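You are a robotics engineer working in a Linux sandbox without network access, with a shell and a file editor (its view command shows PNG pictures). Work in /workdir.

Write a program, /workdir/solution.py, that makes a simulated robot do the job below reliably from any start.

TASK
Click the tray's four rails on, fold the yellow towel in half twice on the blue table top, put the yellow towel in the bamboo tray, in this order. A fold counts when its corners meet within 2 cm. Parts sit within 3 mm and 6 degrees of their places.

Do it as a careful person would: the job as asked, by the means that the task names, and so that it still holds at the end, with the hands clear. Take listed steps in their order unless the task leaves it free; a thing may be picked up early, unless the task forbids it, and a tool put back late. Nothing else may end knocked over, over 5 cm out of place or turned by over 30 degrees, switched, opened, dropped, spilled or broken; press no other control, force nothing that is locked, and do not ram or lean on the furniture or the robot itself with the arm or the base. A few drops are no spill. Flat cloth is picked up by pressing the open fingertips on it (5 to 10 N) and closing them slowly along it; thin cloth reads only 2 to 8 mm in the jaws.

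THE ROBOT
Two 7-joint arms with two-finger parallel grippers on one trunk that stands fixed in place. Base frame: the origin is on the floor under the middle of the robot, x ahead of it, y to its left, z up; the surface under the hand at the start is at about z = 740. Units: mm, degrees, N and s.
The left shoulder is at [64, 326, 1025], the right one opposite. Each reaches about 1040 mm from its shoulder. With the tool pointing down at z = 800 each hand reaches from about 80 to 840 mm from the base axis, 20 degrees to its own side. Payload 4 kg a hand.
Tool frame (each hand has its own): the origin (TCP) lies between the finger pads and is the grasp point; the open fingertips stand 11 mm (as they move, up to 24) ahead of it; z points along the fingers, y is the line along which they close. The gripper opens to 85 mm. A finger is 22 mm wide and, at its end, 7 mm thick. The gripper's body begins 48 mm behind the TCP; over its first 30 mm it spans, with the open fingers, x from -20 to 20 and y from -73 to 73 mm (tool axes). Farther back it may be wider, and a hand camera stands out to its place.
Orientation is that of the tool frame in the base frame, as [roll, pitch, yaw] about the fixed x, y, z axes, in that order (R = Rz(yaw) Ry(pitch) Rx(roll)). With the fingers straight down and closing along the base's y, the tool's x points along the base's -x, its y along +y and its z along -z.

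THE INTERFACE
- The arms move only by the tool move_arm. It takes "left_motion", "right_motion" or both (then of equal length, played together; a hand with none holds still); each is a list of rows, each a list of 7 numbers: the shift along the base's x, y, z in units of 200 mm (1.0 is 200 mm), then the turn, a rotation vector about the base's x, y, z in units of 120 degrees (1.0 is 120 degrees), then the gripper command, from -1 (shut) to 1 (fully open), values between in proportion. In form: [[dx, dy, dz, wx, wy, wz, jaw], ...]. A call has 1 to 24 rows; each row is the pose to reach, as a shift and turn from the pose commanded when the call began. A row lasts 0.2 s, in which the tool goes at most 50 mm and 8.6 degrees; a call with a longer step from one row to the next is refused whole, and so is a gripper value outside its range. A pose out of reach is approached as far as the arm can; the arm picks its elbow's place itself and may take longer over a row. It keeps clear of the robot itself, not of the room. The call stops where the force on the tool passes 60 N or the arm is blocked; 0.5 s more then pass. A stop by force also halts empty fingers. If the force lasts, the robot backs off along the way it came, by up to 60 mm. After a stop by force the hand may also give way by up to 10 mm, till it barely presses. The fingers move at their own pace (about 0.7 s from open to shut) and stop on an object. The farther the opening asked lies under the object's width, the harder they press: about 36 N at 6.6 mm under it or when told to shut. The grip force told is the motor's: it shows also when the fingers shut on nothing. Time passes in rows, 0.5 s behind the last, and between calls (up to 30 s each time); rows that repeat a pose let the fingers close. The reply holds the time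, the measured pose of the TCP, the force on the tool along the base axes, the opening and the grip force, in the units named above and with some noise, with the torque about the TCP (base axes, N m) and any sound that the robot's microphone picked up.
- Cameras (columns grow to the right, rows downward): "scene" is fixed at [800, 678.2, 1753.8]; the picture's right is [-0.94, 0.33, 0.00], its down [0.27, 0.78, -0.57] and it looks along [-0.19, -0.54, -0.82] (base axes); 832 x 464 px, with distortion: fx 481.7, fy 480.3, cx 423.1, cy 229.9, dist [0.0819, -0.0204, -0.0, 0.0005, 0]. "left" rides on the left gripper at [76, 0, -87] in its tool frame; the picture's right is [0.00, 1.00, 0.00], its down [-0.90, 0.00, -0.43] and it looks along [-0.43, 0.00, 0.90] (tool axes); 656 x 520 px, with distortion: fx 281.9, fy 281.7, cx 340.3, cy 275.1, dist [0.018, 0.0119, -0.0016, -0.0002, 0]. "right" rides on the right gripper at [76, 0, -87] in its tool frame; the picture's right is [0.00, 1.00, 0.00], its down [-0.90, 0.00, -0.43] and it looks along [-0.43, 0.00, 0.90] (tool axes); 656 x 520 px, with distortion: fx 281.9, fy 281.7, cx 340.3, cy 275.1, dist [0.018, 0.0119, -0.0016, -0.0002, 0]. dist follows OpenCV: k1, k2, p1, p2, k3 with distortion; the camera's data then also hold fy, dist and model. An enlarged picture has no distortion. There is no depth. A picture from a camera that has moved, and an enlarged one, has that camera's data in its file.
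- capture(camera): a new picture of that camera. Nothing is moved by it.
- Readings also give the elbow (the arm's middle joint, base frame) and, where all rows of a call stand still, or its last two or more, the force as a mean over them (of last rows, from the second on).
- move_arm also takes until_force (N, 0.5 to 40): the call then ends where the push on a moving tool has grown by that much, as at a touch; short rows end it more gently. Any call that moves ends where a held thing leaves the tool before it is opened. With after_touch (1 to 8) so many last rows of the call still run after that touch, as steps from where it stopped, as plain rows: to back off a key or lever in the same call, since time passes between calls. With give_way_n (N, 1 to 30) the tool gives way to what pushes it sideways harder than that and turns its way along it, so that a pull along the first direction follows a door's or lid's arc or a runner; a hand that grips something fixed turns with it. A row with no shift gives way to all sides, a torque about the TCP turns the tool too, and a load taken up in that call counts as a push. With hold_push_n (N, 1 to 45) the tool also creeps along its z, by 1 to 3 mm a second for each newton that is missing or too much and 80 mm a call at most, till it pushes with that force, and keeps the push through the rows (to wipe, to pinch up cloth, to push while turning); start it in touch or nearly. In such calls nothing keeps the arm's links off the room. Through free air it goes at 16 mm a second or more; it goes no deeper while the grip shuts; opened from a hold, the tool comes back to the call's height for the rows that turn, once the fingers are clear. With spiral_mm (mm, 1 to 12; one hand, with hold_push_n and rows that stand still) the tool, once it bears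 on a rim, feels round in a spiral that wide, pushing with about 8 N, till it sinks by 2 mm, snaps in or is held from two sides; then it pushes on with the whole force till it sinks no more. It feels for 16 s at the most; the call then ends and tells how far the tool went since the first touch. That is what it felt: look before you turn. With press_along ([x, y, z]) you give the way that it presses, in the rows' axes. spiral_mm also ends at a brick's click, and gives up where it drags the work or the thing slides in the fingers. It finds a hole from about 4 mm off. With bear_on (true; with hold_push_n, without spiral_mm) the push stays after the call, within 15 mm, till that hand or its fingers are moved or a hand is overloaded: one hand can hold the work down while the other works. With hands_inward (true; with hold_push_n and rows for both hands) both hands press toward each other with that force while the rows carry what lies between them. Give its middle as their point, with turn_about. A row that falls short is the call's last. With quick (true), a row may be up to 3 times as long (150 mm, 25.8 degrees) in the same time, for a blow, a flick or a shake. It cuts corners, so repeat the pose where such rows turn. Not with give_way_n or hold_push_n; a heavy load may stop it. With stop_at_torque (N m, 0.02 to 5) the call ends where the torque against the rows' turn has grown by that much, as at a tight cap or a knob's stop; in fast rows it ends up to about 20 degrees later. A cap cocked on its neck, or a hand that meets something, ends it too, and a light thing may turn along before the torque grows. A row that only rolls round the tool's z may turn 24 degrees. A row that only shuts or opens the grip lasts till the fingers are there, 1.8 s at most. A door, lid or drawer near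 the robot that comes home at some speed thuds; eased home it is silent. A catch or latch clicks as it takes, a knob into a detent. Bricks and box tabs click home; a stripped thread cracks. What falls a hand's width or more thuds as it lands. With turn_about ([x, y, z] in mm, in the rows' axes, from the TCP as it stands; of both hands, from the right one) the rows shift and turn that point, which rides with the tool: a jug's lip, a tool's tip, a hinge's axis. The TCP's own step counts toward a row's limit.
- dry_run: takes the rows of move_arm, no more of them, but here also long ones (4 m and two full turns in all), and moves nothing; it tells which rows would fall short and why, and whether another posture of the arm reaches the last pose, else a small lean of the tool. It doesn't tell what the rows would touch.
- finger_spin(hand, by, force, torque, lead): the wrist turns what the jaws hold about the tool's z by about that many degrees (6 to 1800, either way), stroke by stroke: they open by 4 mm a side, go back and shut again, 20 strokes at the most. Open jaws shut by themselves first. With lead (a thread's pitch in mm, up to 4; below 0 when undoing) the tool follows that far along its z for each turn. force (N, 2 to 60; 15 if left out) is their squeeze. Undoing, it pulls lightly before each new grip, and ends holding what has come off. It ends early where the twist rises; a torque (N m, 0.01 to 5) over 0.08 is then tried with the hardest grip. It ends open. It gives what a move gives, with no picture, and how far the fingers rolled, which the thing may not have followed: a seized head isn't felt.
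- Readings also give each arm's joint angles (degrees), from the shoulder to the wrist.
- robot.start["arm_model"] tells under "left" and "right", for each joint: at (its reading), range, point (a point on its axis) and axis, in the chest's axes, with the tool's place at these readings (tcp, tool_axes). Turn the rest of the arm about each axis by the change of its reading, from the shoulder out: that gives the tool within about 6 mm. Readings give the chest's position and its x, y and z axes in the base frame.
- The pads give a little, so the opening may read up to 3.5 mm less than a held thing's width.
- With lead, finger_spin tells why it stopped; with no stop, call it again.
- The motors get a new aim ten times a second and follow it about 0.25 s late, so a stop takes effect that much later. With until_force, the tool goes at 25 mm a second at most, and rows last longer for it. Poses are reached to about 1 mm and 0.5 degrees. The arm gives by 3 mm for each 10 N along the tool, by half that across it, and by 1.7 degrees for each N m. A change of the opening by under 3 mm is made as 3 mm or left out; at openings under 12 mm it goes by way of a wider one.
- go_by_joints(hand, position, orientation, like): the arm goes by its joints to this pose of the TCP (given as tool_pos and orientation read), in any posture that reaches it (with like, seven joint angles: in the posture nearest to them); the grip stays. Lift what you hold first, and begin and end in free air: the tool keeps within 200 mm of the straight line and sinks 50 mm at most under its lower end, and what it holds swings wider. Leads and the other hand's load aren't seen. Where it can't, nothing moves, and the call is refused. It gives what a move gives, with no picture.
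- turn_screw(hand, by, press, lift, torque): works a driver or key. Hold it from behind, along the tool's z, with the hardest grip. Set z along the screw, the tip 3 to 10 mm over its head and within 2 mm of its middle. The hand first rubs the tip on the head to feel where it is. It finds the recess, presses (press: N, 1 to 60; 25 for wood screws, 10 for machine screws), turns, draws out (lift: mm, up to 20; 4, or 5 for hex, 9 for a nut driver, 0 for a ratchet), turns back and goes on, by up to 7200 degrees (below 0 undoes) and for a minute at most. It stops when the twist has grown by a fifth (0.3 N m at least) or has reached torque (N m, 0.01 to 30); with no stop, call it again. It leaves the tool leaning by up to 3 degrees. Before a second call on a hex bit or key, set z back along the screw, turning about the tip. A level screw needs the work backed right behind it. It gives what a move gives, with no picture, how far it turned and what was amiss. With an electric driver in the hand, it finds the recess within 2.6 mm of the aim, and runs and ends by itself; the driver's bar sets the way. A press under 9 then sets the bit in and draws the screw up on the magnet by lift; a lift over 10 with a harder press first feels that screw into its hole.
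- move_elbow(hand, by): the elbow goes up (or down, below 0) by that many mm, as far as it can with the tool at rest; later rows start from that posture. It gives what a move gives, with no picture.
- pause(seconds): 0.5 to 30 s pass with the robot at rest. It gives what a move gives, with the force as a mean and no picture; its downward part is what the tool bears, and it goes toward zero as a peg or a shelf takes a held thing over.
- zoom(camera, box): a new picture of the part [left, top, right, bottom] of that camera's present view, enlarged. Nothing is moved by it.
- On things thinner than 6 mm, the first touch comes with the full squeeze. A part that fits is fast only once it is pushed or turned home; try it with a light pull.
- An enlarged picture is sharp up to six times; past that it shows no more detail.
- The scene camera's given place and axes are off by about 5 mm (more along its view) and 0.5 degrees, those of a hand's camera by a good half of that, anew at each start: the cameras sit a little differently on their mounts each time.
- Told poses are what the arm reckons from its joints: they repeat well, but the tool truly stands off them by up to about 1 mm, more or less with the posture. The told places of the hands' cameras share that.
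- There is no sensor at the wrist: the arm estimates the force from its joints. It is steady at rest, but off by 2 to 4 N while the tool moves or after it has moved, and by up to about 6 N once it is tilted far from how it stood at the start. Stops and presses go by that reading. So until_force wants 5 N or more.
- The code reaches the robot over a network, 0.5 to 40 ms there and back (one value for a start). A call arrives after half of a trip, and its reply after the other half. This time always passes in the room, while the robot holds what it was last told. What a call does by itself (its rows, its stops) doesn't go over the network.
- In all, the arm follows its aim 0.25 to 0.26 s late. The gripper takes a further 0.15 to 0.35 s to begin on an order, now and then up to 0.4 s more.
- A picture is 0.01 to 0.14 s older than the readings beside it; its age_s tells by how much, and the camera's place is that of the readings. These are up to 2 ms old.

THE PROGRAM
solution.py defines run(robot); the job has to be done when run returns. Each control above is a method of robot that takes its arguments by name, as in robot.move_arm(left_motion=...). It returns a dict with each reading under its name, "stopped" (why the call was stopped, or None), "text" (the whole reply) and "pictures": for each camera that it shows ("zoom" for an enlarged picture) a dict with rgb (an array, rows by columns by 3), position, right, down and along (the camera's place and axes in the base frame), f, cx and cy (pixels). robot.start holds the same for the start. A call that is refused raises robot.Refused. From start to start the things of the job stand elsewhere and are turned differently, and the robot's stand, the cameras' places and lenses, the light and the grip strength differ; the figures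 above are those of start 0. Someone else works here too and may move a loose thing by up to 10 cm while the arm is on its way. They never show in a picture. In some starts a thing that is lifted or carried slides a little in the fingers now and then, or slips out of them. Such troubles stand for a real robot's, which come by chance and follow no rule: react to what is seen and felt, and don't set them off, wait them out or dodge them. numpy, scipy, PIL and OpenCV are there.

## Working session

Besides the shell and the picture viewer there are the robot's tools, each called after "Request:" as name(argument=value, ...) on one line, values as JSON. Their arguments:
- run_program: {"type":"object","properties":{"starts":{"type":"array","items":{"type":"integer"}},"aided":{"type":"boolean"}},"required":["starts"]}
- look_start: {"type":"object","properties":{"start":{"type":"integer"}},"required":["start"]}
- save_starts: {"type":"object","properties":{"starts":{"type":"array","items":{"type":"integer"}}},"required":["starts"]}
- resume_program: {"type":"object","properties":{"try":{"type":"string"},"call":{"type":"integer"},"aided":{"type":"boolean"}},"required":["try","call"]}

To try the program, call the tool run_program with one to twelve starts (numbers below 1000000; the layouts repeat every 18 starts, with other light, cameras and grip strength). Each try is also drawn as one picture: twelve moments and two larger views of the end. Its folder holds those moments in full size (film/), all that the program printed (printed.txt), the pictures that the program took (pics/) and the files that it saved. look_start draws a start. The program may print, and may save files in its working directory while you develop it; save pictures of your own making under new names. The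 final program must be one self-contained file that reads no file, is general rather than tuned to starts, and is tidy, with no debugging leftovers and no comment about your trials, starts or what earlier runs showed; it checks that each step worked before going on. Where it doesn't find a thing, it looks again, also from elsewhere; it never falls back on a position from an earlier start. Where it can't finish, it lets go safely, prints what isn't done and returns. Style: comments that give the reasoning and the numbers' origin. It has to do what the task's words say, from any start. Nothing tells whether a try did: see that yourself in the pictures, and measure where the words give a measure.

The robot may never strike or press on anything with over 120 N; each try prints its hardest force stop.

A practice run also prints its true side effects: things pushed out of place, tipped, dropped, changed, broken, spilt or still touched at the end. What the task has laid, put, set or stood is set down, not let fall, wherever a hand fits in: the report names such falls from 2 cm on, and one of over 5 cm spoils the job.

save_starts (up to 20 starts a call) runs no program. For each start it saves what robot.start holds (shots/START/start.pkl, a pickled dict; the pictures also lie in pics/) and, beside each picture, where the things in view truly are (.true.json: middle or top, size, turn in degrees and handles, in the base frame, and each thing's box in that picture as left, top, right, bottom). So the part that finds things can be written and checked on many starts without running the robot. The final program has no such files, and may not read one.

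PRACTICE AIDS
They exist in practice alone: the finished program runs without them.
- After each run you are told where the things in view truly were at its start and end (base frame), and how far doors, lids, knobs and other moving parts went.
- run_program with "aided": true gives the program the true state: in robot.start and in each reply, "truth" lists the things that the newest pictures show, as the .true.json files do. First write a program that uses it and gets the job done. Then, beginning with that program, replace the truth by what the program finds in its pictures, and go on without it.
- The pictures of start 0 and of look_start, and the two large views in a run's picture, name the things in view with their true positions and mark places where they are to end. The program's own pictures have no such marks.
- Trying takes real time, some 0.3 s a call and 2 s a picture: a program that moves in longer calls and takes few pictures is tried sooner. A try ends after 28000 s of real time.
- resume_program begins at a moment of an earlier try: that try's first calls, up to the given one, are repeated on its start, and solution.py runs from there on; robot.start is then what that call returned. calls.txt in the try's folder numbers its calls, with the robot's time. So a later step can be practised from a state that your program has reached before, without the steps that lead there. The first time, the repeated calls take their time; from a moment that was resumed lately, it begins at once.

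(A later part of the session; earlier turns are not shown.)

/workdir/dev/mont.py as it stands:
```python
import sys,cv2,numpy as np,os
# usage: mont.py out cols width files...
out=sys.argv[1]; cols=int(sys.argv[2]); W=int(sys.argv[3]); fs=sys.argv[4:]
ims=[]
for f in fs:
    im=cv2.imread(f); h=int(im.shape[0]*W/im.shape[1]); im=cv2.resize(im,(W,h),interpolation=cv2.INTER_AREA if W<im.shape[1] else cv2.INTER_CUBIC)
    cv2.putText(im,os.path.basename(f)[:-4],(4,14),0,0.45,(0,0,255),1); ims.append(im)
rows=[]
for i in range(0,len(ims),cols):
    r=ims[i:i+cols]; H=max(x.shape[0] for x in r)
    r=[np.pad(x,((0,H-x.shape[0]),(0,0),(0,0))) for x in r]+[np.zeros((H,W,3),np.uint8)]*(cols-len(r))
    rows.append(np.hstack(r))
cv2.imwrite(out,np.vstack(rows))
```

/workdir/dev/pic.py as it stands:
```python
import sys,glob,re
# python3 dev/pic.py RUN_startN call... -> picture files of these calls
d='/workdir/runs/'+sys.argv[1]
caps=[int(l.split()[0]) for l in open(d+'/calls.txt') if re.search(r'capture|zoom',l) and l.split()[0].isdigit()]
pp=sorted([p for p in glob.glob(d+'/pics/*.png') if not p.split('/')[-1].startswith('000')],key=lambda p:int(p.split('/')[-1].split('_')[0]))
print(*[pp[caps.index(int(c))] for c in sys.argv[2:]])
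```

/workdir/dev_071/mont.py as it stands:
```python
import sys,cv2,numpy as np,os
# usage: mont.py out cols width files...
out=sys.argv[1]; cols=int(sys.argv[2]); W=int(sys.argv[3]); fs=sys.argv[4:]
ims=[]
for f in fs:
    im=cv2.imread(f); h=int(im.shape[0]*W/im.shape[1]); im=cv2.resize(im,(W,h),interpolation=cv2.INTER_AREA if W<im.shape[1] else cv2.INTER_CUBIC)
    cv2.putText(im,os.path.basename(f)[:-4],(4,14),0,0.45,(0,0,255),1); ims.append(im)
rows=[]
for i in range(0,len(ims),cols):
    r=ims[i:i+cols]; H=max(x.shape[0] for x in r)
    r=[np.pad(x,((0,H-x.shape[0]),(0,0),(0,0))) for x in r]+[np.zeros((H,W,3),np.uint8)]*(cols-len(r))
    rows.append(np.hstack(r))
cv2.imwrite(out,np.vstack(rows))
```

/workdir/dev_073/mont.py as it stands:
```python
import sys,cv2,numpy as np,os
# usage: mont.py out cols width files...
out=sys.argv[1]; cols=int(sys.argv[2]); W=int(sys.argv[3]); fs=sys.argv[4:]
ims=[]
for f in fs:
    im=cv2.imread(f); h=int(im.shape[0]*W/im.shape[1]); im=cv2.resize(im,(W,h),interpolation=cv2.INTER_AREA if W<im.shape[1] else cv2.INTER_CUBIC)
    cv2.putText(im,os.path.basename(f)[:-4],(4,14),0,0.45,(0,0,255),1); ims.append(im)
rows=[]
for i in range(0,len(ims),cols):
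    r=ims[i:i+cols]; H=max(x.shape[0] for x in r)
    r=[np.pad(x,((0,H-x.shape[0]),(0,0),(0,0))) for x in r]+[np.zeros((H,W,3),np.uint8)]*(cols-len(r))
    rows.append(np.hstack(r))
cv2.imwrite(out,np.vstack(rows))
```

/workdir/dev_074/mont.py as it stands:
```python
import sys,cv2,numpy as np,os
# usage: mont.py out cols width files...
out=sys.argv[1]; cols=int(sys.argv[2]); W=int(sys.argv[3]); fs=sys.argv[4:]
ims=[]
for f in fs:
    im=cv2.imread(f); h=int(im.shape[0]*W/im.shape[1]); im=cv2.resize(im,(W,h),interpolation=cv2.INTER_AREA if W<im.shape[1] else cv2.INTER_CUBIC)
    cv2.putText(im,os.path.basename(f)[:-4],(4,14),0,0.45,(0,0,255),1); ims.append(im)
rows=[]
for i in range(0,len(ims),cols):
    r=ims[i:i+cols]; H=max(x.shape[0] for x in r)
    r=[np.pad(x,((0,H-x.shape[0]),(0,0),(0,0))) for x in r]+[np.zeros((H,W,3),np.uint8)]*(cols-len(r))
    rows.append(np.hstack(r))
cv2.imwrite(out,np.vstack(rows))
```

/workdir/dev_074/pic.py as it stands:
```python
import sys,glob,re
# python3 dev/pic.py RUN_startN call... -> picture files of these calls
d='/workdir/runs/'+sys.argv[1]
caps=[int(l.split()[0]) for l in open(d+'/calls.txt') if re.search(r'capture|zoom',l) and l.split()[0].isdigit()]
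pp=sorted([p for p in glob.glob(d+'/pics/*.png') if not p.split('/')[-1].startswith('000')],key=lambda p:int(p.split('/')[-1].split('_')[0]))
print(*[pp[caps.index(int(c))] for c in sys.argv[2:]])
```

View /workdir/pics/m.png

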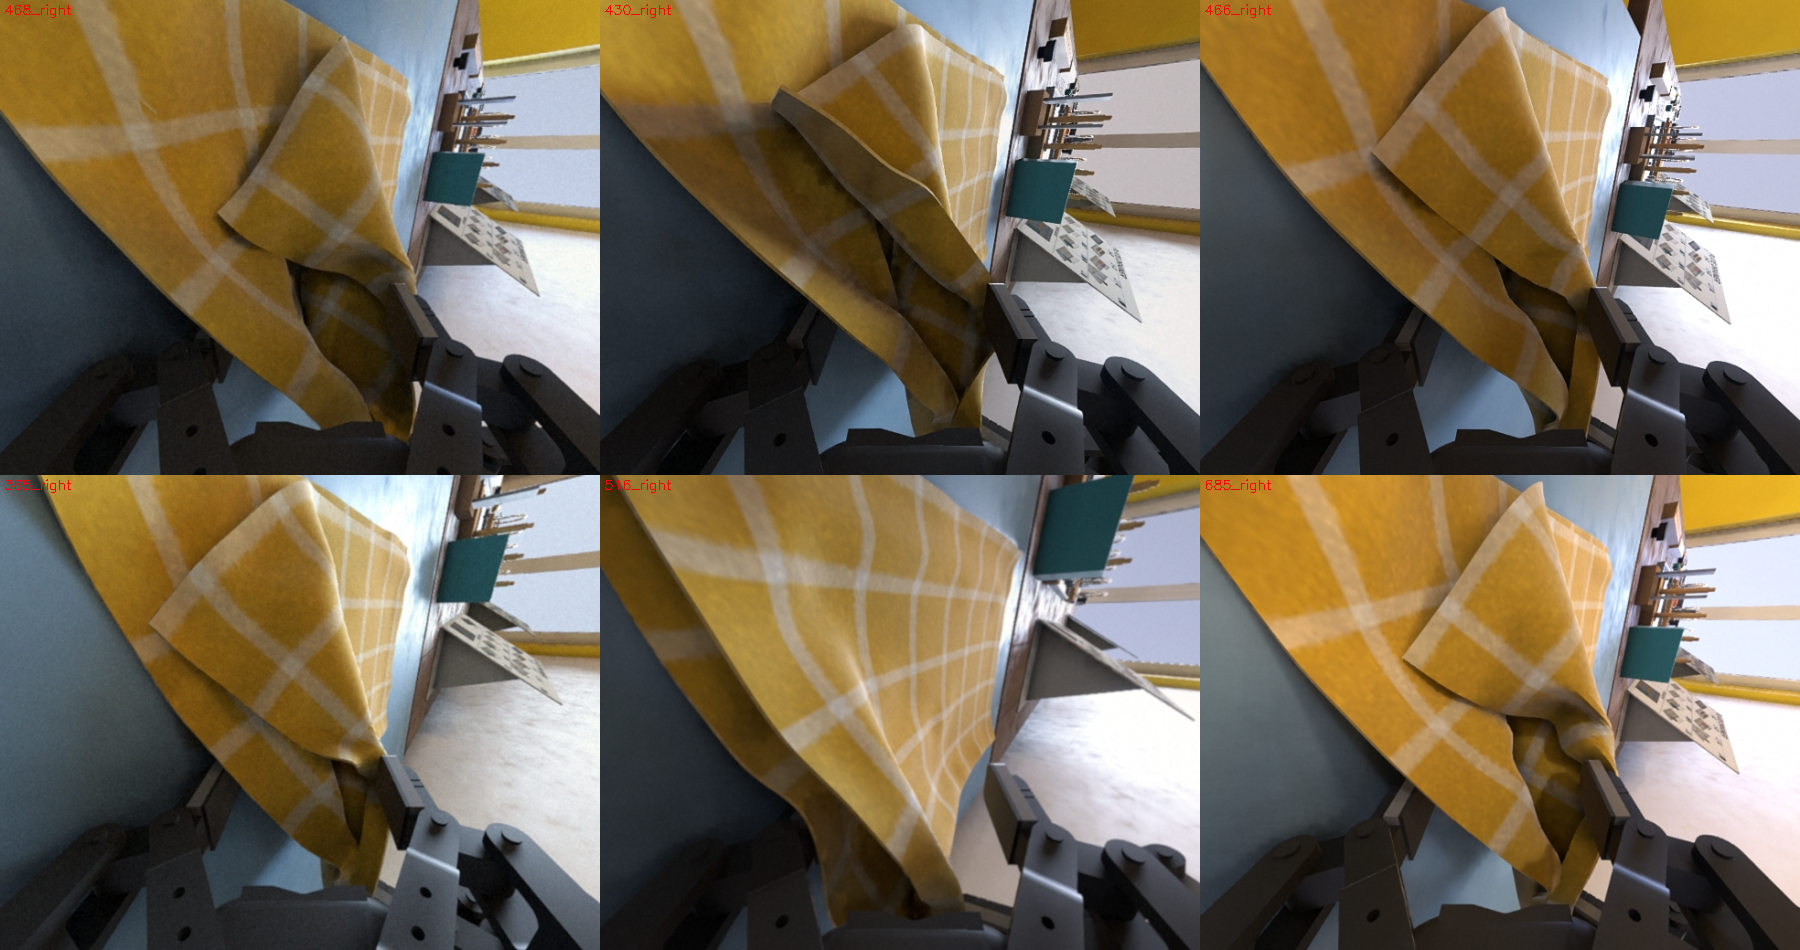

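```bash
cd /workdir; cat dev/an4.py; python3 dev/an4.py 074; python3 dev/an4.py 076
```

```text
import re,sys,glob,json,numpy as np
np.set_printoptions(precision=0,suppress=True)
C=lambda l:np.array(json.loads(re.search(r'\[\[.*?\]\]',l).group(0)),float)
fr=lambda a:np.array([[np.cos(np.radians(a)),np.sin(np.radians(a))],[-np.sin(np.radians(a)),np.cos(np.radians(a))]])
S=lambda v:'(%3d %3d)'%tuple(np.round(v))
mx=lambda c:np.linalg.norm(c[:,None]-c,axis=2).max()
for d in sorted(glob.glob(f'/workdir/runs/{sys.argv[1]}_*')):
    L=open(d+'/log.txt').read().split('\n'); out=d.split('_')[-1]+' '; order=None; tr=[]
    for i,l in enumerate(L):
        if 'RAILS DONE' in l: out+=l.split('DONE')[1][:60]
        if 'SPREAD' in l: tr=[]; out+='\n  '+l[l.index(' '):][:80]
        if 'TRIAL (' in l: tr.append(l.split('TRIAL')[1].replace('crease','')); held=C(L[i+1])[:,2]
        if 'MISHAP' in l or 'PRINT' in l and 'RAILS DONE' in ''.join(L[:i]): out+='\n  ! '+l[-90:]
        if 'reopen' in l and '>' in l: out+='\n  REOPEN'
        if 'FAILED' in l: out+='\n  FAILED '+[x for x in L if x.strip()][-1][-90:]
        try:
            if 'FOLD1' in l:
                c=C(L[i-1]); o=np.argsort(c[:,1]); order=[*sorted(o[:2],key=lambda k:held[k]),*sorted(o[2:],key=lambda k:held[k])]; c=c[order]
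                out+='\n  F1'+''.join(tr)+'\n     P1 %s P2 %s'%(S((c[1]-c[0])[:2]),S((c[3]-c[2])[:2]))+l.split('FOLD1')[1]
            if 'IRON1' in l:
                c=C(L[i-1])[order]; out+='\n  ir P1 %s P2 %s'%(S((c[1]-c[0])[:2]),S((c[3]-c[2])[:2]))+l.split('IRON1')[1]+' top '+[x for x in L[:i] if ' see ' in x][-2][-4:]+L[i-1][-4:]
            if ('pinched' in l or 'scooped' in l) and order: out+=' w'+l.split(' w ')[1].split(' tips')[0]
            for tag,a in (('TAUT2',65),('SHIFTED',90),('FOLD2',65),('CYCLE',65),('STOWED',90)):
                if tag in l:
                    c=C(L[i-1])[order]; r=(c-c[2])[:,:2]@fr(a).T
                    out+='\n  %-6s MAX %2d  P2t %s P1t %s P1b %s '%(tag,round(mx(c)),S(r[3]),S(r[1]),S(r[0]))+l.split(tag)[1].split('[[')[0][:56]
        except Exception as e: out+='\n  ?'+tag
    print(out)
start144  0 {}
   438s] SPREAD [435.1 317.8 440.8 308.4] [5.7 5.3 8.1 5.7] 16.7
  F1 (0.88 0.00)  (5.50 -3.50) (0.89 -4.50)  (3.50 0.50) (0.90 -6.00)  (1.50 0.50)
     P1 ( 16   8) P2 ( 11  -7) [325.2 227.9 315.1 226.8] [4.2 2.9 2.9 4.2] 2.90
  ir P1 (  5   2) P2 (  4  -1) [320.3 226.3 320.1 226.5] [2.5 3.6 4.4 4.4] 3.18 top  770 752 w5.90 85.2 w3.70 2.50
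  FOLD2  MAX 23  P2t (  0  16) P1t (  6  -4) P1b (  2  -7)  [160.8 239.2 169.3 225.3] [4.9 5.6 5.6 2.9] 0.20 w11.5 8.10
  STOWED MAX 12  P2t (  6   1) P1t (  9  -6) P1b (  3  -3)  [222.3 147.9 217.8 162. ] [10.1 10.7  5.2 16.6] [ 478.2
start145  1 {'sdeep': 68.0, 'sspan': 48.0, 'slean': 0.0}
   557s] SPREAD [437.1 317.4 453.7 306.5] [7.5 6.3 8.6 4.9] 20.5
  F1 (0.88 0.00)  (3.50 -4.50) (0.88 -4.00)  (3.50 -1.50) (0.88 -6.50)  (5.50 -1.50)
     P1 (  8  -2) P2 (  5  -8) [322.6 228.3 320.4 224.6] [3.5 2.6 7.8 7.8] 8.85
  ir P1 (  6  -5) P2 (  2  -5) [320.  224.4 322.6 226.3] [3.2 2.7 6.4 6.4] 8.07 top  756 752 w2.80 85.2 w2.80 2.40
  FOLD2  MAX 33  P2t (  0  23) P1t ( 16  -6) P1b (  4  -7)  [162.6 238.4 170.7 224.1] [6.4 7.8 7.8 4.6] 2.45 w3.20 6.40
  STOWED MAX 50  P2t ( 48  12) P1t ( 35 -17) P1b ( 23 -15)  [266.9 140.  228.  140.1] [35.2 21.7  9.4 35.2] [ 479.5
start146  2 {}
   443s] SPREAD [452.2 313.4 452.2 313.9] [4.  4.  4.9 4.9] 4.29
  F1 (0.88 0.00)  (-1.50 1.50)
     P1 (  9 -10) P2 ( 12 -16) [321.5 225.6 321.  225.6] [3.5 4.  9.9 9.9] 8.52
  ir P1 (  5 -12) P2 ( -5 -14) [317.3 225.  328.5 225.4] [2.3 7.6 7.6 4.4] 4.47 top  762 754 w4.50 84.8
  ! t where it should be") <run_path>.Mishap: a corner of the towel is not where it should be 
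  FAILED <run_path>.Mishap: a corner of the towel is not where it should be
start147  3 {'sdeep': 68.0, 'sspan': 48.0, 'slean': 0.0}
  ! ol passed its limit at 65 N (the readings are from after the stop) (hand on the other arm)
  ! ol passed its limit at 64 N (the readings are from after the stop) (hand on the other arm)
  ! nd): the force on the tool passed its limit at 60 N (the readings are from after the stop)
  FAILED <run_path>.Stuck: the towel would not lie flat
      C,S=spread(A); log('SPREAD',S.lengths,S.faults,S.skew)
start148  4 {}
  FAILED <run_path>.Stuck: the towel would not lie flat
      C,S=spread(A); log('SPREAD',S.lengths,S.faults,S.skew)
start150  6 {}
  FAILED <run_path>.Stuck: the towel would not lie flat
      C,S=spread(A); log('SPREAD',S.lengths,S.faults,S.skew)
start151  7 {'sdeep': 68.0, 'sspan': 48.0, 'slean': 0.0}
   503s] SPREAD [451.2 313.1 444.7 311. ] [5.7 5.7 8.6 5.7] 3.97
  F1 (0.88 0.00)  (7.50 5.50) (0.91 -1.00)  (2.50 -5.50) (0.91 -5.00)  (1.50 1.50)
     P1 (  9  -3) P2 (  8  -2) [322.  226.4 318.9 225.8] [3.8 3.8 6.7 6.7] 9.03
  ir P1 (  2  -3) P2 (  4  -2) [318.1 224.3 321.  224.6] [2.4 2.8 5.  4.7] 8.14 top  756 750 w7.80 85.1 w3.70 1.90
  FOLD2  MAX 166  P2t (-48  57) P1t (-36  66) P1b ( 46 159)  [165.4 239.1 209.8 249.2] [ 6.8  7.6 57.3 57.3] 15.9 w5.20 5.20
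  STOWED MAX 219  P2t (-168 140) P1t (-130 105) P1b (-47 100)  [253.6 201.2 205.9 239.9] [93.3 14.4 10.4 93.3] [ 559.9
start153  9 {'sdeep': 68.0, 'sspan': 48.0, 'slean': 0.0}
   468s] SPREAD [453.3 309.8 450.2 312.7] [5.  4.  5.3 5. ] 4.23
  F1 (0.88 0.00)  (10.5 -63.5) (0.75 -30.0)  (15.5 -28.5) (0.75 -30.0)  (16.5 -25.5)
     P1 ( 18  -2) P2 ( 23 -12) [286.  237.4 326.  242.7] [26.1  3.1 26.2 26.2] 31.5
  ir P1 ( 37  -2) P2 ( 28  -4) [275.2 239.6 337.5 248.3] [14.2  3.7 19.4 19.4] 48.4 top  773 770 w6.90 85.3 w6.40 2.40
  ! t where it should be") <run_path>.Mishap: a corner of the towel is not where it should be 
  FAILED <run_path>.Mishap: a corner of the towel is not where it should be
start155  11 {'sdeep': 68.0, 'sspan': 48.0, 'slean': 0.0}
   324s] SPREAD [449.4 305.4 450.9 312.5] [4.9 3.4 4.9 4.9] 6.79
  F1 (0.88 0.00)  (-2.50 -1.50)
     P1 ( 20  -4) P2 (  3  -8) [318.6 224.3 312.4 226.7] [3.7 6.4 6.4 6.2] 1.56
  ir P1 (  4  -5) P2 ( -8  -6) [316.3 224.3 320.  227. ] [2.6 4.9 3.6 3.1] 2.14 top  758 755 w8.80 85.0 w5.60 2.40
  FOLD2  MAX 21  P2t ( -7  15) P1t (  5   4) P1b ( -3   6)  [163.1 234.7 170.6 223.4] [4.3 7.1 7.1 5.7] 3.04 w2.40 8.40
  STOWED MAX 39  P2t (  2  15) P1t ( 33  10) P1b ( 31  -9)  [263.4 112.4 241.4 150.8] [23.5 10.5 23.1 23.5] [ 479.1
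start157  13 {'sdeep': 68.0, 'sspan': 48.0, 'slean': 0.0}
   389s] SPREAD [450.1 312.3 444.6 310.4] [8.6 4.1 8.4 8.6] 6.14
  F1 (0.88 0.00)  (6.50 -3.50) (0.89 -5.00)  (-1.50 -0.50)
     P1 ( 13   5) P2 ( 11 -10) [324.5 227.2 316.9 226. ] [4.8 3.4 6.  6. ] 4.47
  ir P1 (  6  -1) P2 (  3  -2) [319.  226.9 321.3 226.5] [2.9 4.3 5.5 5.5] 4.15 top  772 752 w6.80 85.2 w3.20 2.40
  FOLD2  MAX 98  P2t (-27  66) P1t ( 25 -17) P1b ( 13  16)  [167.2 248.8 191.3 254.7] [45.2  7.7 27.2 45.2] 30.9
  !      raise Mishap("the towel has been moved") <run_path>.Mishap: the towel has been moved 
  ?STOWED
  FAILED <run_path>.Mishap: the towel has been moved
  ?STOWED
start159  15 {'sdeep': 68.0, 'sspan': 48.0, 'slean': 0.0}
   499s] SPREAD [455.2 317.8 452.3 310. ] [4.8 5.4 6.9 3.9] 5.71
  F1 (0.88 0.00)  (6.50 -1.50) (0.89 -4.00)  (0.50 -0.50)
     P1 (  2   3) P2 ( 12   4) [323.6 229.9 321.3 224.6] [3.2 9.3 9.3 3.2] 4.21
  ir P1 (  0   4) P2 (  6   3) [321.1 227.  323.5 225.3] [2.8 7.  7.  2.8] 2.07 top  753 752 w6.70 85.1 w4.40 2.20
  FOLD2  MAX 17  P2t (  0  16) P1t (  2   4) P1b ( -6   1)  [155.7 234.7 174.3 234.9] [3.3 9.3 9.3 3.8] 2.28 w4.10 3.00
  STOWED MAX 159  P2t (-139  -1) P1t (-142  68) P1b (-42   2)  [245.1 198.1 215.4 163. ] [29.8 12.2  4.8 14.9] [ 504.8
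start160  16 {}
   417s] SPREAD [452.8 313.6 441.4 308.5] [3.7 4.1 4.1 4.3] 10.9
  F1 (0.88 0.00)  (1.50 -0.50)
     P1 (  1  12) P2 ( 13  -3) [318.7 228.3 311.3 223.1] [3.5 6.3 6.3 3.5] 6.12
  ir P1 ( -2   2) P2 ( 11   0) [316.4 225.4 317.7 225.7] [2.9 5.1 5.  4.6] 1.85 top  759 755 w7.90 85.1 w4.40 2.40
  FOLD2  MAX 12  P2t (  8   9) P1t (  4   1) P1b (  1   0)  [151.4 234.1 170.  227.8] [4.9 6.6 6.6 5.8] 0.09 w6.80 8.40
  STOWED MAX 10  P2t ( 10   0) P1t (  2   1) P1b (  4  -1)  [229.1 154.9 221.2 152.7] [ 8.9  8.9 10.5 10.5] [ 535.9
start162  0 {}
  ! se the towel would not lie flat. Not done: fold the towel twice; put the towel in the tray
start163  0 {}
   473s] SPREAD [446.  313.6 455.5 313.5] [5.6 4.2 5.1 5.6] 1.60
  F1 (0.88 0.00)  (-2.00 -2.00)
     P1 (  9  16) P2 ( 19   6) [319.4 227.8 326.3 225.5] [ 3.  13.6 13.6  4.2] 1.05 misfit 13.6
  ir P1 (  8  20) P2 ( 12   8) [315.3 225.8 325.1 224.6] [ 2.4 10.1 10.1  3.1] 3.23 misfit 10.1 top  768 758 w7.50 85.3 w4.80 2.00 w4.80 2.40
  FOLD2  MAX 24  P2t (  8  -1) P1t (  5  20) P1b ( -8  17)  [161.  231.7 163.8 234.1] [4.5 4.2 7.9 7.9] 0.47 misfit w7.50 7.50
  STOWED MAX 30  P2t (  8  -9) P1t ( -4  19) P1b ( -7   7)  [236.1 148.7 218.3 173.8] [17.9  7.5  6.8 17.9] [ 451.4
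  ! [507 695s] PRINT The rails are on, and the folded towel lies in the tray.
start164  0 {}
   368s] SPREAD [452.8 316.7 444.3 309.8] [3.  9.  9.  6.9] 0.26
  F1 (0.88 0.00)  (5.00 -2.00) (0.89 -3.50)  (-4.00 -2.00) (0.87 -2.50)  (-2.00 -2.00)
     P1 ( 23   4) P2 ( 23   8) [323.9 231.  320.7 222.8] [ 3.5 12.2 12.2  4. ] 11.3 misfit 14.1
  REOPEN
  ! [334 447s] PRINT Trying again, because a corner of the towel is not where it should be
  ir P1 (  0  15) P2 ( 17   6) [324.  229.1 320.9 223. ] [4.  9.6 9.6 4.3] 6.66 misfit 10.1 top  769 760 w6.50 85.3 w2.90 8.60 w2.90 3.20
  FOLD2  MAX 78  P2t ( 54  56) P1t (  4   3) P1b (  3  -1)  [152.  237.1 167.9 226. ] [3.5 8.8 8.8 5.3] 4.40 misfit w8.60 8.30
  STOWED MAX 26  P2t ( 13  23) P1t ( -3  14) P1b (  4   1)  [226.7 146.4 216.1 164.3] [3.6 5.2 4.3 5. ] [ 489.7 -28
  ! [457 603s] PRINT The rails are on, and the folded towel lies in the tray.
start165  0 {}
   403s] SPREAD [450.  315.3 448.4 311. ] [4.8 5.7 5.7 4.3] 2.04
  F1 (0.88 0.00)  (19.0 6.00) (0.95 -6.50)  (-1.00 4.00) (0.96 -4.00)  (-1.00 3.00)
     P1 ( 26   7) P2 ( 31   0) [327.3 227.1 320.9 227.1] [4.  6.9 6.3 3.6] 2.36 misfit 10.3
  ir P1 (  3   3) P2 (  7   2) [322.4 228.3 321.9 227.5] [3.  3.5 3.5 3. ] 1.84 misfit 8.62 top  758 750 w8.50 85.1 w4.40 1.50 w4.40 4.40
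  FOLD2  MAX 211  P2t (174 -17) P1t ( 78 171) P1b ( -5  12)  [152.7 255.6 184.  257.2] [12.7 30.1 25.6 21.5] 25.5 mi
  ! se the towel would not lie flat. Not done: fold the towel twice; put the towel in the tray
start166  0 {}
   541s] SPREAD [452.6 316.9 447.  313.4] [14.6 14.6  5.3  5. ] 2.98
  F1 (0.88 0.00)  (-2.00 -12.0) (0.84 -5.00)  (-1.00 2.00)
     P1 ( -5   5) P2 ( 51 -10) [320.  226.9 322.7 219.8] [ 3.7 11.2 11.2  6.9] 3.91 misfit 11.2
  ir P1 (-10   4) P2 ( 37  -5) [320.7 222.4 319.4 228.1] [2.6 3.7 6.4 6.4] 4.83 misfit 8.21 top  771 756 w8.40 84.9 w5.90 2.80 w5.90 0.00
  ! [517 683s] PRINT Trying again, because the fingers did not get the corner
  FOLD2  MAX 279  P2t ( 11 -36) P1t (-214 -176) P1b (-208 -185)  [227.  262.9 229.4 325.6] [ 4.1 22.4 22.4 11.3] 43.1 mi
  REOPEN
  ! [538 714s] PRINT Trying again, because a corner of the towel is not where it should be
  FOLD2  MAX 296  P2t ( 10 -36) P1t (-252 -155) P1b (-240 -174)  [226.3 283.6 225.5 324.7] [ 5.8 25.7 25.7 13.4] 24.1 mi
  !  again, because stopped in row 8 (right hand): the arm was blocked (hand on the other arm)
  FOLD2  MAX 297  P2t (  5 -35) P1t (-255 -151) P1b (-244 -170)  [233.2 287.2 220.9 321.1] [14.4 24.7 24.7  7.4] 22.1 mi
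  REOPEN
  ! [578 764s] PRINT Trying again, because a corner of the towel is not where it should be
  FOLD2  MAX 303  P2t (  6 -36) P1t (-272 -133) P1b (-244 -169)  [232.1 293.3 223.2 321.8] [13.3 18.  18.   8.1] 13.9 mi
  !  again, because stopped in row 7 (right hand): the arm was blocked (hand on the other arm)
  FOLD2  MAX 301  P2t (  6 -35) P1t (-279 -114) P1b (-249 -167)  [232.3 293.5 225.5 320.9] [13.9 13.9  9.5  4.7] 7.52 mi
  REOPEN
  ! [622 813s] PRINT Trying again, because a corner of the towel is not where it should be
  FOLD2  MAX 302  P2t (  8 -36) P1t (-281 -112) P1b (-249 -167)  [189.  293.4 211.9 334.2] [13.4 13.4 12.1 12.1] 27.1 mi
  REOPEN
  ! ain, because stopped in row 3 (left hand): the arm was blocked (hand on something outside)
  FOLD2  MAX 302  P2t ( 10 -33) P1t (-287 -87) P1b (-260 -152)  [112.8 312.1 152.9 317.2] [15.8 15.8 17.8  5.4] 4.90 mi
  ! se the towel would not lie flat. Not done: fold the towel twice; put the towel in the tray
start167  0 {}
   460s] SPREAD [452.3 315.7 439.4 313.8] [3.3 4.7 4.7 4.7] 1.18
  F1 (0.88 0.00)  (1.00 1.00)
     P1 ( 37  10) P2 ( 18   7) [320.4 230.5 323.9 223.4] [ 3.2 13.4 13.4  4.6] 12.4 misfit 13.4
  ir P1 ( -3  11) P2 ( 12   9) [319.1 228.5 329.7 224.7] [ 4.9 11.5 11.5  4.9] 6.47 misfit 13.7 top  770 756 w7.50 85.3 w4.10 2.00 w4.10 0.00
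  ! [433 592s] PRINT Trying again, because the fingers did not get the corner
  FOLD2  MAX 318  P2t ( 13  -8) P1t (-230 -150) P1b (-260 -171)  [229.4 284.7 226.4 321.5] [10.5 16.3 24.4 15.6] 45.2 mi
  !  again, because stopped in row 7 (right hand): the arm was blocked (hand on the other arm)
  FOLD2  MAX 317  P2t ( 10  -4) P1t (-234 -143) P1b (-265 -163)  [224.1 281.3 229.4 320.3] [ 8.2 18.7 24.5 14.1] 36.7 mi
  REOPEN
  ! [473 641s] PRINT Trying again, because a corner of the towel is not where it should be
  FOLD2  MAX 318  P2t ( 10  -4) P1t (-238 -144) P1b (-268 -159)  [226.9 277.9 223.  321.6] [10.4 11.9 29.2 15.1] 41.5 mi
  ! ol passed its limit at 60 N (the readings are from after the stop) (hand on the other arm)
  FOLD2  MAX 318  P2t ( 10  -4) P1t (-238 -144) P1b (-268 -159)  [227.3 278.8 223.4 322.9] [ 9.2 13.  29.4 14.4] 39.7 mi
  REOPEN
  ! [506 677s] PRINT Trying again, because a corner of the towel is not where it should be
  FOLD2  MAX 319  P2t ( 10  -5) P1t (-244 -144) P1b (-270 -157)  [227.4 279.  224.1 322.3] [11.6 11.6 31.3 16.2] 44.0 mi
  !  again, because stopped in row 7 (right hand): the arm was blocked (hand on the other arm)
  FOLD2  MAX 318  P2t (  8   0) P1t (-243 -154) P1b (-263 -167)  [226.6 280.7 232.7 321.8] [ 9.  17.9 27.7 13.6] 36.2 mi
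  REOPEN
  ! [547 730s] PRINT Trying again, because a corner of the towel is not where it should be
  FOLD2  MAX 318  P2t (  8   0) P1t (-243 -150) P1b (-267 -161)  [192.3 286.  203.5 319. ] [ 9.7 18.3 25.5  6.5] 34.9 mi
  REOPEN
  ! ain, because stopped in row 3 (left hand): the arm was blocked (hand on something outside)
  FOLD2  MAX 321  P2t (  7   1) P1t (-248 -155) P1b (-272 -158)  [130.7 319.9 120.8 319.7] [12.3 28.6 28.6 14. ] 2.75 mi
  ! se the towel would not lie flat. Not done: fold the towel twice; put the towel in the tray
start168  0 {}
   706s] SPREAD [452.8 316.8 452.5 302.2] [6.8 3.4 3.7 3.9] 0.42
  F1 (0.88 0.00)  (4.00 -1.00) (0.89 -2.50)  (-4.00 1.00) (0.88 0.00)  (-2.00 0.00)
     P1 (  8   5) P2 ( 12   2) [323.6 228.6 319.5 225. ] [5.3 7.8 7.8 5.3] 4.13 misfit 9.26
  ir P1 ( -3  10) P2 (  8   6) [321.2 226.5 321.9 228.1] [4.4 8.  8.  4.4] 1.08 misfit 8.22 top  756 751 w8.50 85.1 w7.20 2.30
  FOLD2  MAX 55  P2t ( 13  -8) P1t ( 48  25) P1b ( -3   3)  [158.  236.6 173.5 228.2] [3.1 8.9 8.9 8.4] 1.39 misfit w5.90 7.20
  STOWED MAX 58  P2t ( 19  -5) P1t (-13  40) P1b (-10  18)  [237.2 152.2 220.  182.8] [24.5  5.3  4.2 24.5] [ 466. 
  ! [709 944s] PRINT The rails are on, and the folded towel lies in the tray.
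start169  0 {}
   453s] SPREAD [452.8 313.5 453.1 312.8] [2.7 4.3 4.  3.1] 4.19
  F1 (0.88 0.00)  (12.0 3.00) (0.92 -4.50)  (2.00 0.00)
     P1 ( 11   8) P2 ( 16   4) [321.5 226.9 321.1 226.7] [3.3 9.  8.2 3.7] 6.66 misfit 9.01
  ir P1 ( -1   9) P2 (  7   8) [318.6 225.5 323.8 226.2] [1.9 8.  8.  3.2] 2.74 misfit 8.03 top  764 751 w9.20 85.2 w8.40 1.90 w8.40 1.60
  FOLD2  MAX 245  P2t ( 76  65) P1t (155 189) P1b ( 12   5)  [179.3 228.8 156.7 224.2] [21.2 33.   4.   6.2] 15.7 mi
  ! se the towel would not lie flat. Not done: fold the towel twice; put the towel in the tray
start170  0 {}
   571s] SPREAD [457.4 311.6 448.  303.3] [3.1 4.2 8.9 3. ] 6.04
  F1 (0.88 0.00)  (3.00 2.00)
     P1 ( 14  10) P2 ( 21  -2) [322.7 230.4 319.1 222.8] [3.  7.7 7.7 6.8] 1.36 misfit 12.9
  ir P1 ( 23  10) P2 ( 11   3) [318.6 229.8 320.9 222.3] [4.  5.9 5.9 4. ] 3.96 misfit 11.6 top  769 758 w6.50 85.2 w4.00 1.60 w3.70 1.90
  ! [572 760s] PRINT Trying again, because the towel does not lie down smoothly
  FOLD2  MAX 261  P2t (159 -25) P1t (178 190) P1b ( 48  41)  [204.9 242.  220.1 303.3] [19.  66.1 66.1 21. ] 76.5 mi
  REOPEN
  ! [594 789s] PRINT Trying again, because a corner of the towel is not where it should be
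  FOLD2  MAX 272  P2t (160 -15) P1t (193 192) P1b ( 49  42)  [197.3 245.6 218.7 303.6] [15.7 64.6 64.6 19.3] 72.0 mi
  REOPEN
  ! [616 811s] PRINT Trying again, because a corner of the towel is not where it should be
  FOLD2  MAX 273  P2t (160 -14) P1t (194 192) P1b ( 49  42)  [197.8 247.8 220.7 302.6] [14.2 66.7 66.7 18.8] 74.0 mi
  REOPEN
  ! [638 834s] PRINT Trying again, because a corner of the towel is not where it should be
  FOLD2  MAX 273  P2t (160 -17) P1t (197 189) P1b ( 49  41)  [189.4 242.5 267.6 309.6] [ 7.7 62.5 74.7 74.7] 27.9 mi
  ! se the towel would not lie flat. Not done: fold the towel twice; put the towel in the tray
start172  0 {}
   341s] SPREAD [450.9 310.9 448.3 315.2] [4.8 5.8 5.  5. ] 3.25
  F1 (0.88 0.00)  (-1.00 -1.00)
     P1 (  5  16) P2 ( 10  -6) [322.8 229.4 312.9 226.8] [4.5 5.1 5.1 4.5] 2.16 misfit 10.7
  ir P1 (  2  -1) P2 (  8  -2) [316.2 226.5 322.9 223.7] [2.3 4.7 4.7 3.8] 3.66 misfit 6.86 top  762 753 w6.70 85.1 w6.40 2.40
  FOLD2  MAX 33  P2t (  8   6) P1t ( 31   9) P1b ( -1   9)  [160.6 235.2 166.9 229.9] [ 3.1 12.  12.   5.7] 4.89 mi w8.80 6.40
  STOWED MAX 36  P2t (  4   8) P1t (-11  33) P1b (-11  19)  [235.2 153.5 215.1 171.9] [11.   7.5  4.8 20.3] [ 452.2
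  ! [401 546s] PRINT The rails are on, and the folded towel lies in the tray.
start173  0 {}
   285s] SPREAD [449.3 304.1 446.3 310. ] [4.8 3.2 4.5 4.8] 6.92
  F1 (0.88 0.00)  (-2.00 -6.00) (0.86 -2.00)  (-6.00 -4.00) (0.83 -1.00)  (-6.00 -4.00)
     P1 ( 34  13) P2 (  6   0) [319.5 224.7 317.2 224.3] [4.6 9.7 9.7 4.6] 3.11 misfit 9.67
  REOPEN
  ! [257 365s] PRINT Trying again, because a corner of the towel is not where it should be
  ir P1 ( 37  21) P2 (  6   0) [321.3 224.8 318.5 222.2] [3.8 9.6 9.6 3.8] 1.83 misfit 9.65 top  771 769 w4.30 85.0 w3.90 2.00 w3.90 2.00
  FOLD2  MAX 263  P2t (145  50) P1t (193 177) P1b ( 11  11)  [174.8 226.  155.7 234.7] [23.4 34.1  3.1 14.4] 9.42 mi
  ! se the towel would not lie flat. Not done: fold the towel twice; put the towel in the tray
start174  0 {}
   384s] SPREAD [448.6 311.7 442.7 312.2] [4.1 4.5 4.7 4.2] 18.8
  F1 (0.88 0.00)  (5.00 -6.00) (0.88 -5.50)  (3.00 4.00) (0.90 -5.00)  (-3.00 -11.0)
     P1 ( 43   2) P2 (  7   2) [321.4 218.5 325.2 209.7] [ 2.5 11.  11.   3.1] 9.42 misfit 28.6
  ir P1 ( 11   1) P2 (  5   2) [324.9 218.2 323.9 210.9] [3.2 7.6 5.8 3.2] 1.58 misfit 26.3 top  780 773
  REOPEN
  ! [357 490s] PRINT Trying again, because a corner of the towel is not where it should be
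  F1 (0.88 0.00)  (5.00 -6.00) (0.88 -5.50)  (3.00 4.00) (0.90 -5.00)  (-3.00 -11.0)
     P1 ( -5   7) P2 ( -5  -3) [321.  223.6 324.2 211. ] [2.6 4.4 4.3 4.3] 1.74 misfit 26.0
  ir P1 (-27  12) P2 ( -6   2) [320.2 229.6 325.8 206.8] [ 2.8  5.5 29.1  2.9] 10.6 misfit 34.4 top  758 758
  REOPEN
  ! [413 555s] PRINT Trying again, because a corner of the towel is not where it should be
  F1 (0.88 0.00)  (5.00 -6.00) (0.88 -5.50)  (3.00 4.00) (0.90 -5.00)  (-3.00 -11.0)
     P1 (-26  11) P2 ( -6   3) [322.1 229.9 323.1 207.4] [ 2.9  3.4 24.3  2.9] 1.26 misfit 33.1
  ir P1 (-27   6) P2 ( -7   5) [315.4 228.  326.6 233.9] [3.1 8.5 8.1 8.1] 1.42 misfit 19.8 top  758 757 w5.10 85.3 w2.40 2.40
  FOLD2  MAX 33  P2t ( -1  14) P1t (  7   7) P1b ( 26  -4)  [165.3 238.8 175.7 226.4] [10.2  6.3  5.3  5.6] 3.18 mi w4.80 6.80
  STOWED MAX 29  P2t (  2   1) P1t (  3  12) P1b ( 28  -2)  [218.9 172.8 229.9 164. ] [4.  7.  4.5 9.2] [ 458.3 -27
  ! [554 750s] PRINT The rails are on, and the folded towel lies in the tray.
```

```bash
cd /workdir; grep -A8 "FOLD1" runs/076_start164/log.txt | cut -c1-220 | head -14; grep -A8 "FOLD1" runs/076_start173/log.txt | cut -c1-220 | head -14; ls runs/076_start164/c*.png runs/076_start173/c*.png runs/076_start170/c*.png runs/076_start174/c*.png | tr '\n' ' '
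```

```text
[321 432s] FOLD1 [323.9 231.  320.7 222.8] [ 3.5 12.2 12.2  4. ] 11.3 misfit 14.1
[321 432s] > reopen  ([[661.8 -58. ]
 [668.5 265.9]
 [437.6 273. ]
 [439.3 -47.7]] [ 3.5 12.2 12.2  4. ])
[331 443s]   reopened [[527,-27,5],[527,-42,4],[526,264,1],[543,270,2]] (15 306 18 297 291 312) w 85.0 85.3 tips [[573,229,87],[575,-3,87]] top 20
[334 447s] PRINT Trying again, because a corner of the towel is not where it should be
[342 454s] see 0.52 [[527,-27,745],[527,-42,744],[526,264,741],[543,270,742]] (15 306 18 297 291 312) 0.51 760
[342 454s] IRON1 [324.  229.1 320.9 223. ] [4.  9.6 9.6 4.3] 6.66 misfit 10.1
[244 349s] FOLD1 [319.5 224.7 317.2 224.3] [4.6 9.7 9.7 4.6] 3.11 misfit 9.67
[244 349s] > reopen  ([[696.5 -53.7]
 [696.3 265.8]
 [471.7 266.3]
 [472.2 -50.9]] [4.6 9.7 9.7 4.6])
[254 362s]   reopened [[595,-27,29],[558,-48,3],[562,263,1],[568,263,5]] (50 311 7 292 293 311) w 85.0 85.0 tips [[607,222,84],[606,-7,84]] top 29
[257 365s] PRINT Trying again, because a corner of the towel is not where it should be
[265 371s] see 0.51 [[595,-27,769],[558,-48,743],[562,263,741],[568,263,745]] (50 311 7 292 293 311) 0.49 769
[265 371s] IRON1 [321.3 224.8 318.5 222.2] [3.8 9.6 9.6 3.8] 1.83 misfit 9.65
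runs/076_start164/c209.png runs/076_start164/c227.png runs/076_start164/c242.png runs/076_start164/c256.png runs/076_start164/c270.png runs/076_start164/c321.png runs/076_start164/c342.png runs/076_start164/c396.png runs/076_start164/c429.png runs/076_start164/c457.png runs/076_start170/c235.png runs/076_start170/c253.png runs/076_start170/c268.png runs/076_start170/c282.png runs/076_start170/c298.png runs/076_start170/c311.png runs/076_start170/c325.png runs/076_start170/c340.png runs/076_start170/c352.png runs/076_start170/c370.png runs/076_start170/c385.png runs/076_start170/c397.png runs/076_start170/c410.png runs/076_start170/c422.png runs/076_start170/c437.png runs/076_start170/c468.png runs/076_start170/c504.png runs/076_start170/c580.png runs/076_start170/c602.png runs/076_start170/c624.png runs/076_start170/c646.png runs/076_start170/c649.png runs/076_start170/c667.png runs/076_start170/c687.png runs/076_start170/c705.png runs/076_start170/c725.png runs/076_start170/c743.png runs/076_start170/c761.png runs/076_start170/c778.png runs/076_start170/c796.png runs/076_start170/c812.png runs/076_start170/c828.png runs/076_start170/c843.png runs/076_start170/c860.png runs/076_start170/c876.png runs/076_start170/c888.png runs/076_start170/c900.png runs/076_start170/c913.png runs/076_start170/c928.png runs/076_start170/c943.png runs/076_start170/c957.png runs/076_start170/c970.png runs/076_start170/c982.png runs/076_start173/c164.png runs/076_start173/c178.png runs/076_start173/c190.png runs/076_start173/c244.png runs/076_start173/c265.png runs/076_start173/c319.png runs/076_start173/c322.png runs/076_start173/c339.png runs/076_start173/c357.png runs/076_start173/c373.png runs/076_start173/c388.png runs/076_start173/c400.png runs/076_start173/c415.png runs/076_start173/c427.png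 runs/076_start173/c442.png runs/076_start173/c454.png runs/076_start173/c469.png runs/076_start173/c481.png runs/076_start173/c496.png runs/076_start173/c508.png runs/076_start173/c523.png runs/076_start173/c535.png runs/076_start173/c550.png runs/076_start173/c562.png runs/076_start173/c577.png runs/076_start173/c589.png runs/076_start173/c604.png runs/076_start173/c616.png runs/076_start174/c204.png runs/076_start174/c223.png runs/076_start174/c241.png runs/076_start174/c256.png runs/076_start174/c270.png runs/076_start174/c321.png runs/076_start174/c345.png runs/076_start174/c365.png runs/076_start174/c401.png runs/076_start174/c421.png runs/076_start174/c457.png runs/076_start174/c499.png runs/076_start174/c526.png runs/076_start174/c554.png 
```

```bash
cd /workdir; F=""; for s in 170:468 170:504 173:244 173:265 174:321 174:345 166:481 167:397; do r=076_start${s%:*}; c=${s#*:}; F="$F $(python3 dev/pic.py $r $c)"; done; echo $F; python3 dev/mont.py pics/m.png 4 500 $F
```

```text
/workdir/runs/076_start170/pics/513_right.png /workdir/runs/076_start170/pics/550_right.png /workdir/runs/076_start173/pics/277_right.png /workdir/runs/076_start173/pics/298_right.png /workdir/runs/076_start174/pics/358_right.png /workdir/runs/076_start174/pics/383_right.png /workdir/runs/076_start166/pics/526_right.png /workdir/runs/076_start167/pics/439_right.png
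```

View /workdir/pics/m.png

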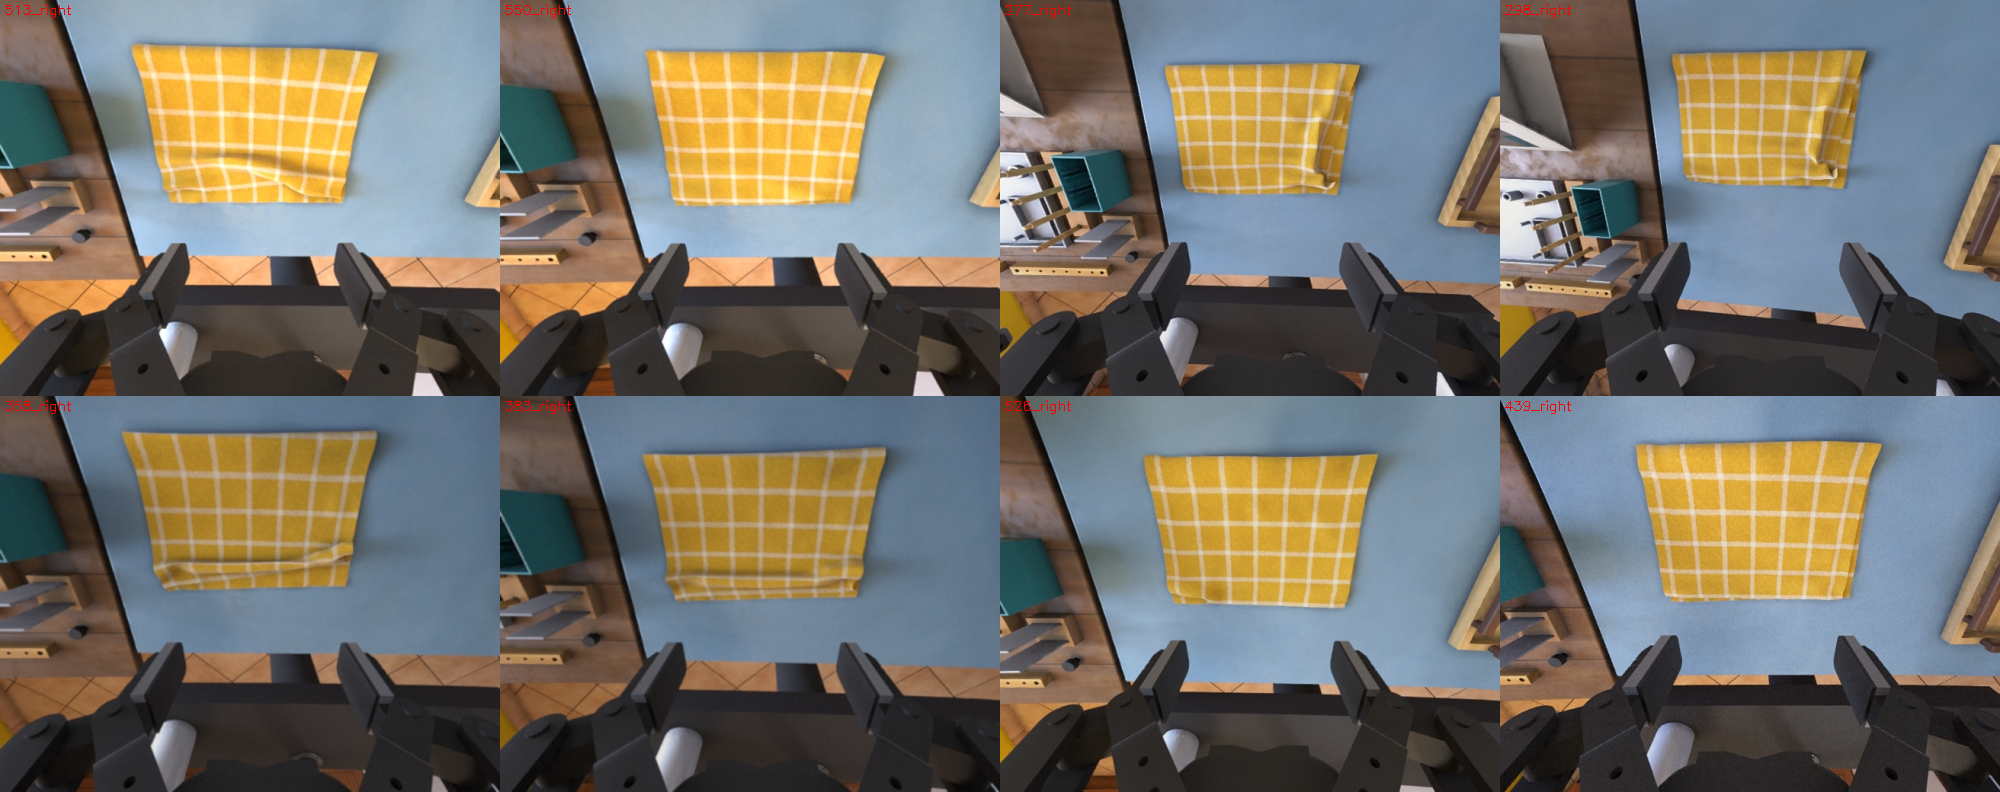

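```bash
cd /workdir; cat /tmp/t.py; cat dev/pic.py; ls runs/076_start165/ | tr '\n' ' '; ls runs/076_start165/pics | tail -30 | tr '\n' ' '; cat runs/076_start165/pics/430_right.json | head -40 | tr -d '\n '
```

```text
import pickle,json
from PIL import Image
src=''.join(open(f'/workdir/dev/{f}.py').read() for f in 'lib tray rails railwork towel towelwork foldwork'.split()); exec(src)
def view(d,st,pic,opening):
    S=pickle.load(open(f'/workdir/runs/{d}/state{st}.pkl','rb'))
    J=json.load(open(f'/workdir/runs/{d}/pics/{pic}.json')); J['rgb']=np.array(Image.open(f'/workdir/runs/{d}/pics/{pic}.png').convert('RGB'))
    h=pic.split('_')[1]; B=Bench.__new__(Bench); vars(B).update(S)
    return B,View(J,S['mount'][h],opening,S['tint'][h])
if __name__=='__main__':
  B,v=view('074_start146',414,'462_right',70)
  guess=np.array([441,-52.]); out=np.array([-1.,-1.05])
  level=grid(guess,angle(out),(70,50),742,1.)
  im=np.clip(v.sample(level,np.exp(v.log)-12),0,255).astype(np.uint8)
  r=v.sample(level,v.red); 
  o=np.hstack([im,np.dstack([np.clip(r*400,0,255)]*3).astype(np.uint8),np.dstack([(r>.22)*255]*3).astype(np.uint8),np.dstack([v.sample(level,v.dyed)*255]*3).astype(np.uint8)])
  Image.fromarray(o).resize((o.shape[1]*3,o.shape[0]*3)).save('/workdir/pics/m.png'); print(v.tint,B.tint)
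import sys,glob,re
# python3 dev/pic.py RUN_startN call... -> picture files of these calls
d='/workdir/runs/'+sys.argv[1]
caps=[int(l.split()[0]) for l in open(d+'/calls.txt') if re.search(r'capture|zoom',l) and l.split()[0].isdigit()]
pp=sorted([p for p in glob.glob(d+'/pics/*.png') if not p.split('/')[-1].startswith('000')],key=lambda p:int(p.split('/')[-1].split('_')[0]))
print(*[pp[caps.index(int(c))] for c in sys.argv[2:]])
c179.png c198.png c213.png c229.png c241.png c256.png c270.png c286.png c337.png c373.png c438.png c441.png c456.png c472.png c492.png c508.png c526.png c541.png c553.png c572.png c584.png c601.png c620.png c637.png c656.png c673.png c692.png c712.png c731.png c751.png c770.png c787.png c806.png calls.txt film film.png joints.txt log.txt pics printed.txt solution.py state176.pkl state179.pkl state198.pkl state213.pkl state229.pkl state241.pkl state256.pkl state270.pkl state286.pkl state337.pkl state373.pkl state438.pkl state441.pkl state456.pkl state472.pkl state492.pkl state508.pkl state526.pkl state541.pkl state553.pkl state572.pkl state584.pkl state601.pkl state620.pkl state637.pkl state656.pkl state673.pkl state692.pkl state712.pkl state731.pkl state751.pkl state770.pkl state787.pkl state806.pkl 782_right.json 782_right.png 786_right.json 786_right.png 796_right.json 796_right.png 799_right.json 799_right.png 802_right.json 802_right.png 806_right.json 806_right.png 819_right.json 819_right.png 822_right.json 822_right.png 826_right.json 826_right.png 836_right.json 836_right.png 839_right.json 839_right.png 843_right.json 843_right.png 856_right.json 856_right.png 859_right.json 859_right.png 863_right.json 863_right.png {"position":[473.2,-47.4,831.2],"right":[-0.012,0.5252,0.8509],"down":[0.9134,-0.3406,0.2231],"along":[0.4069,0.7799,-0.4756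],"f":281.9,"cx":340.3,"cy":275.1,"fy":281.7,"dist":[0.018,0.0119,-0.0016,-0.0002,0],"model":"radial","age_s":0.024}
```

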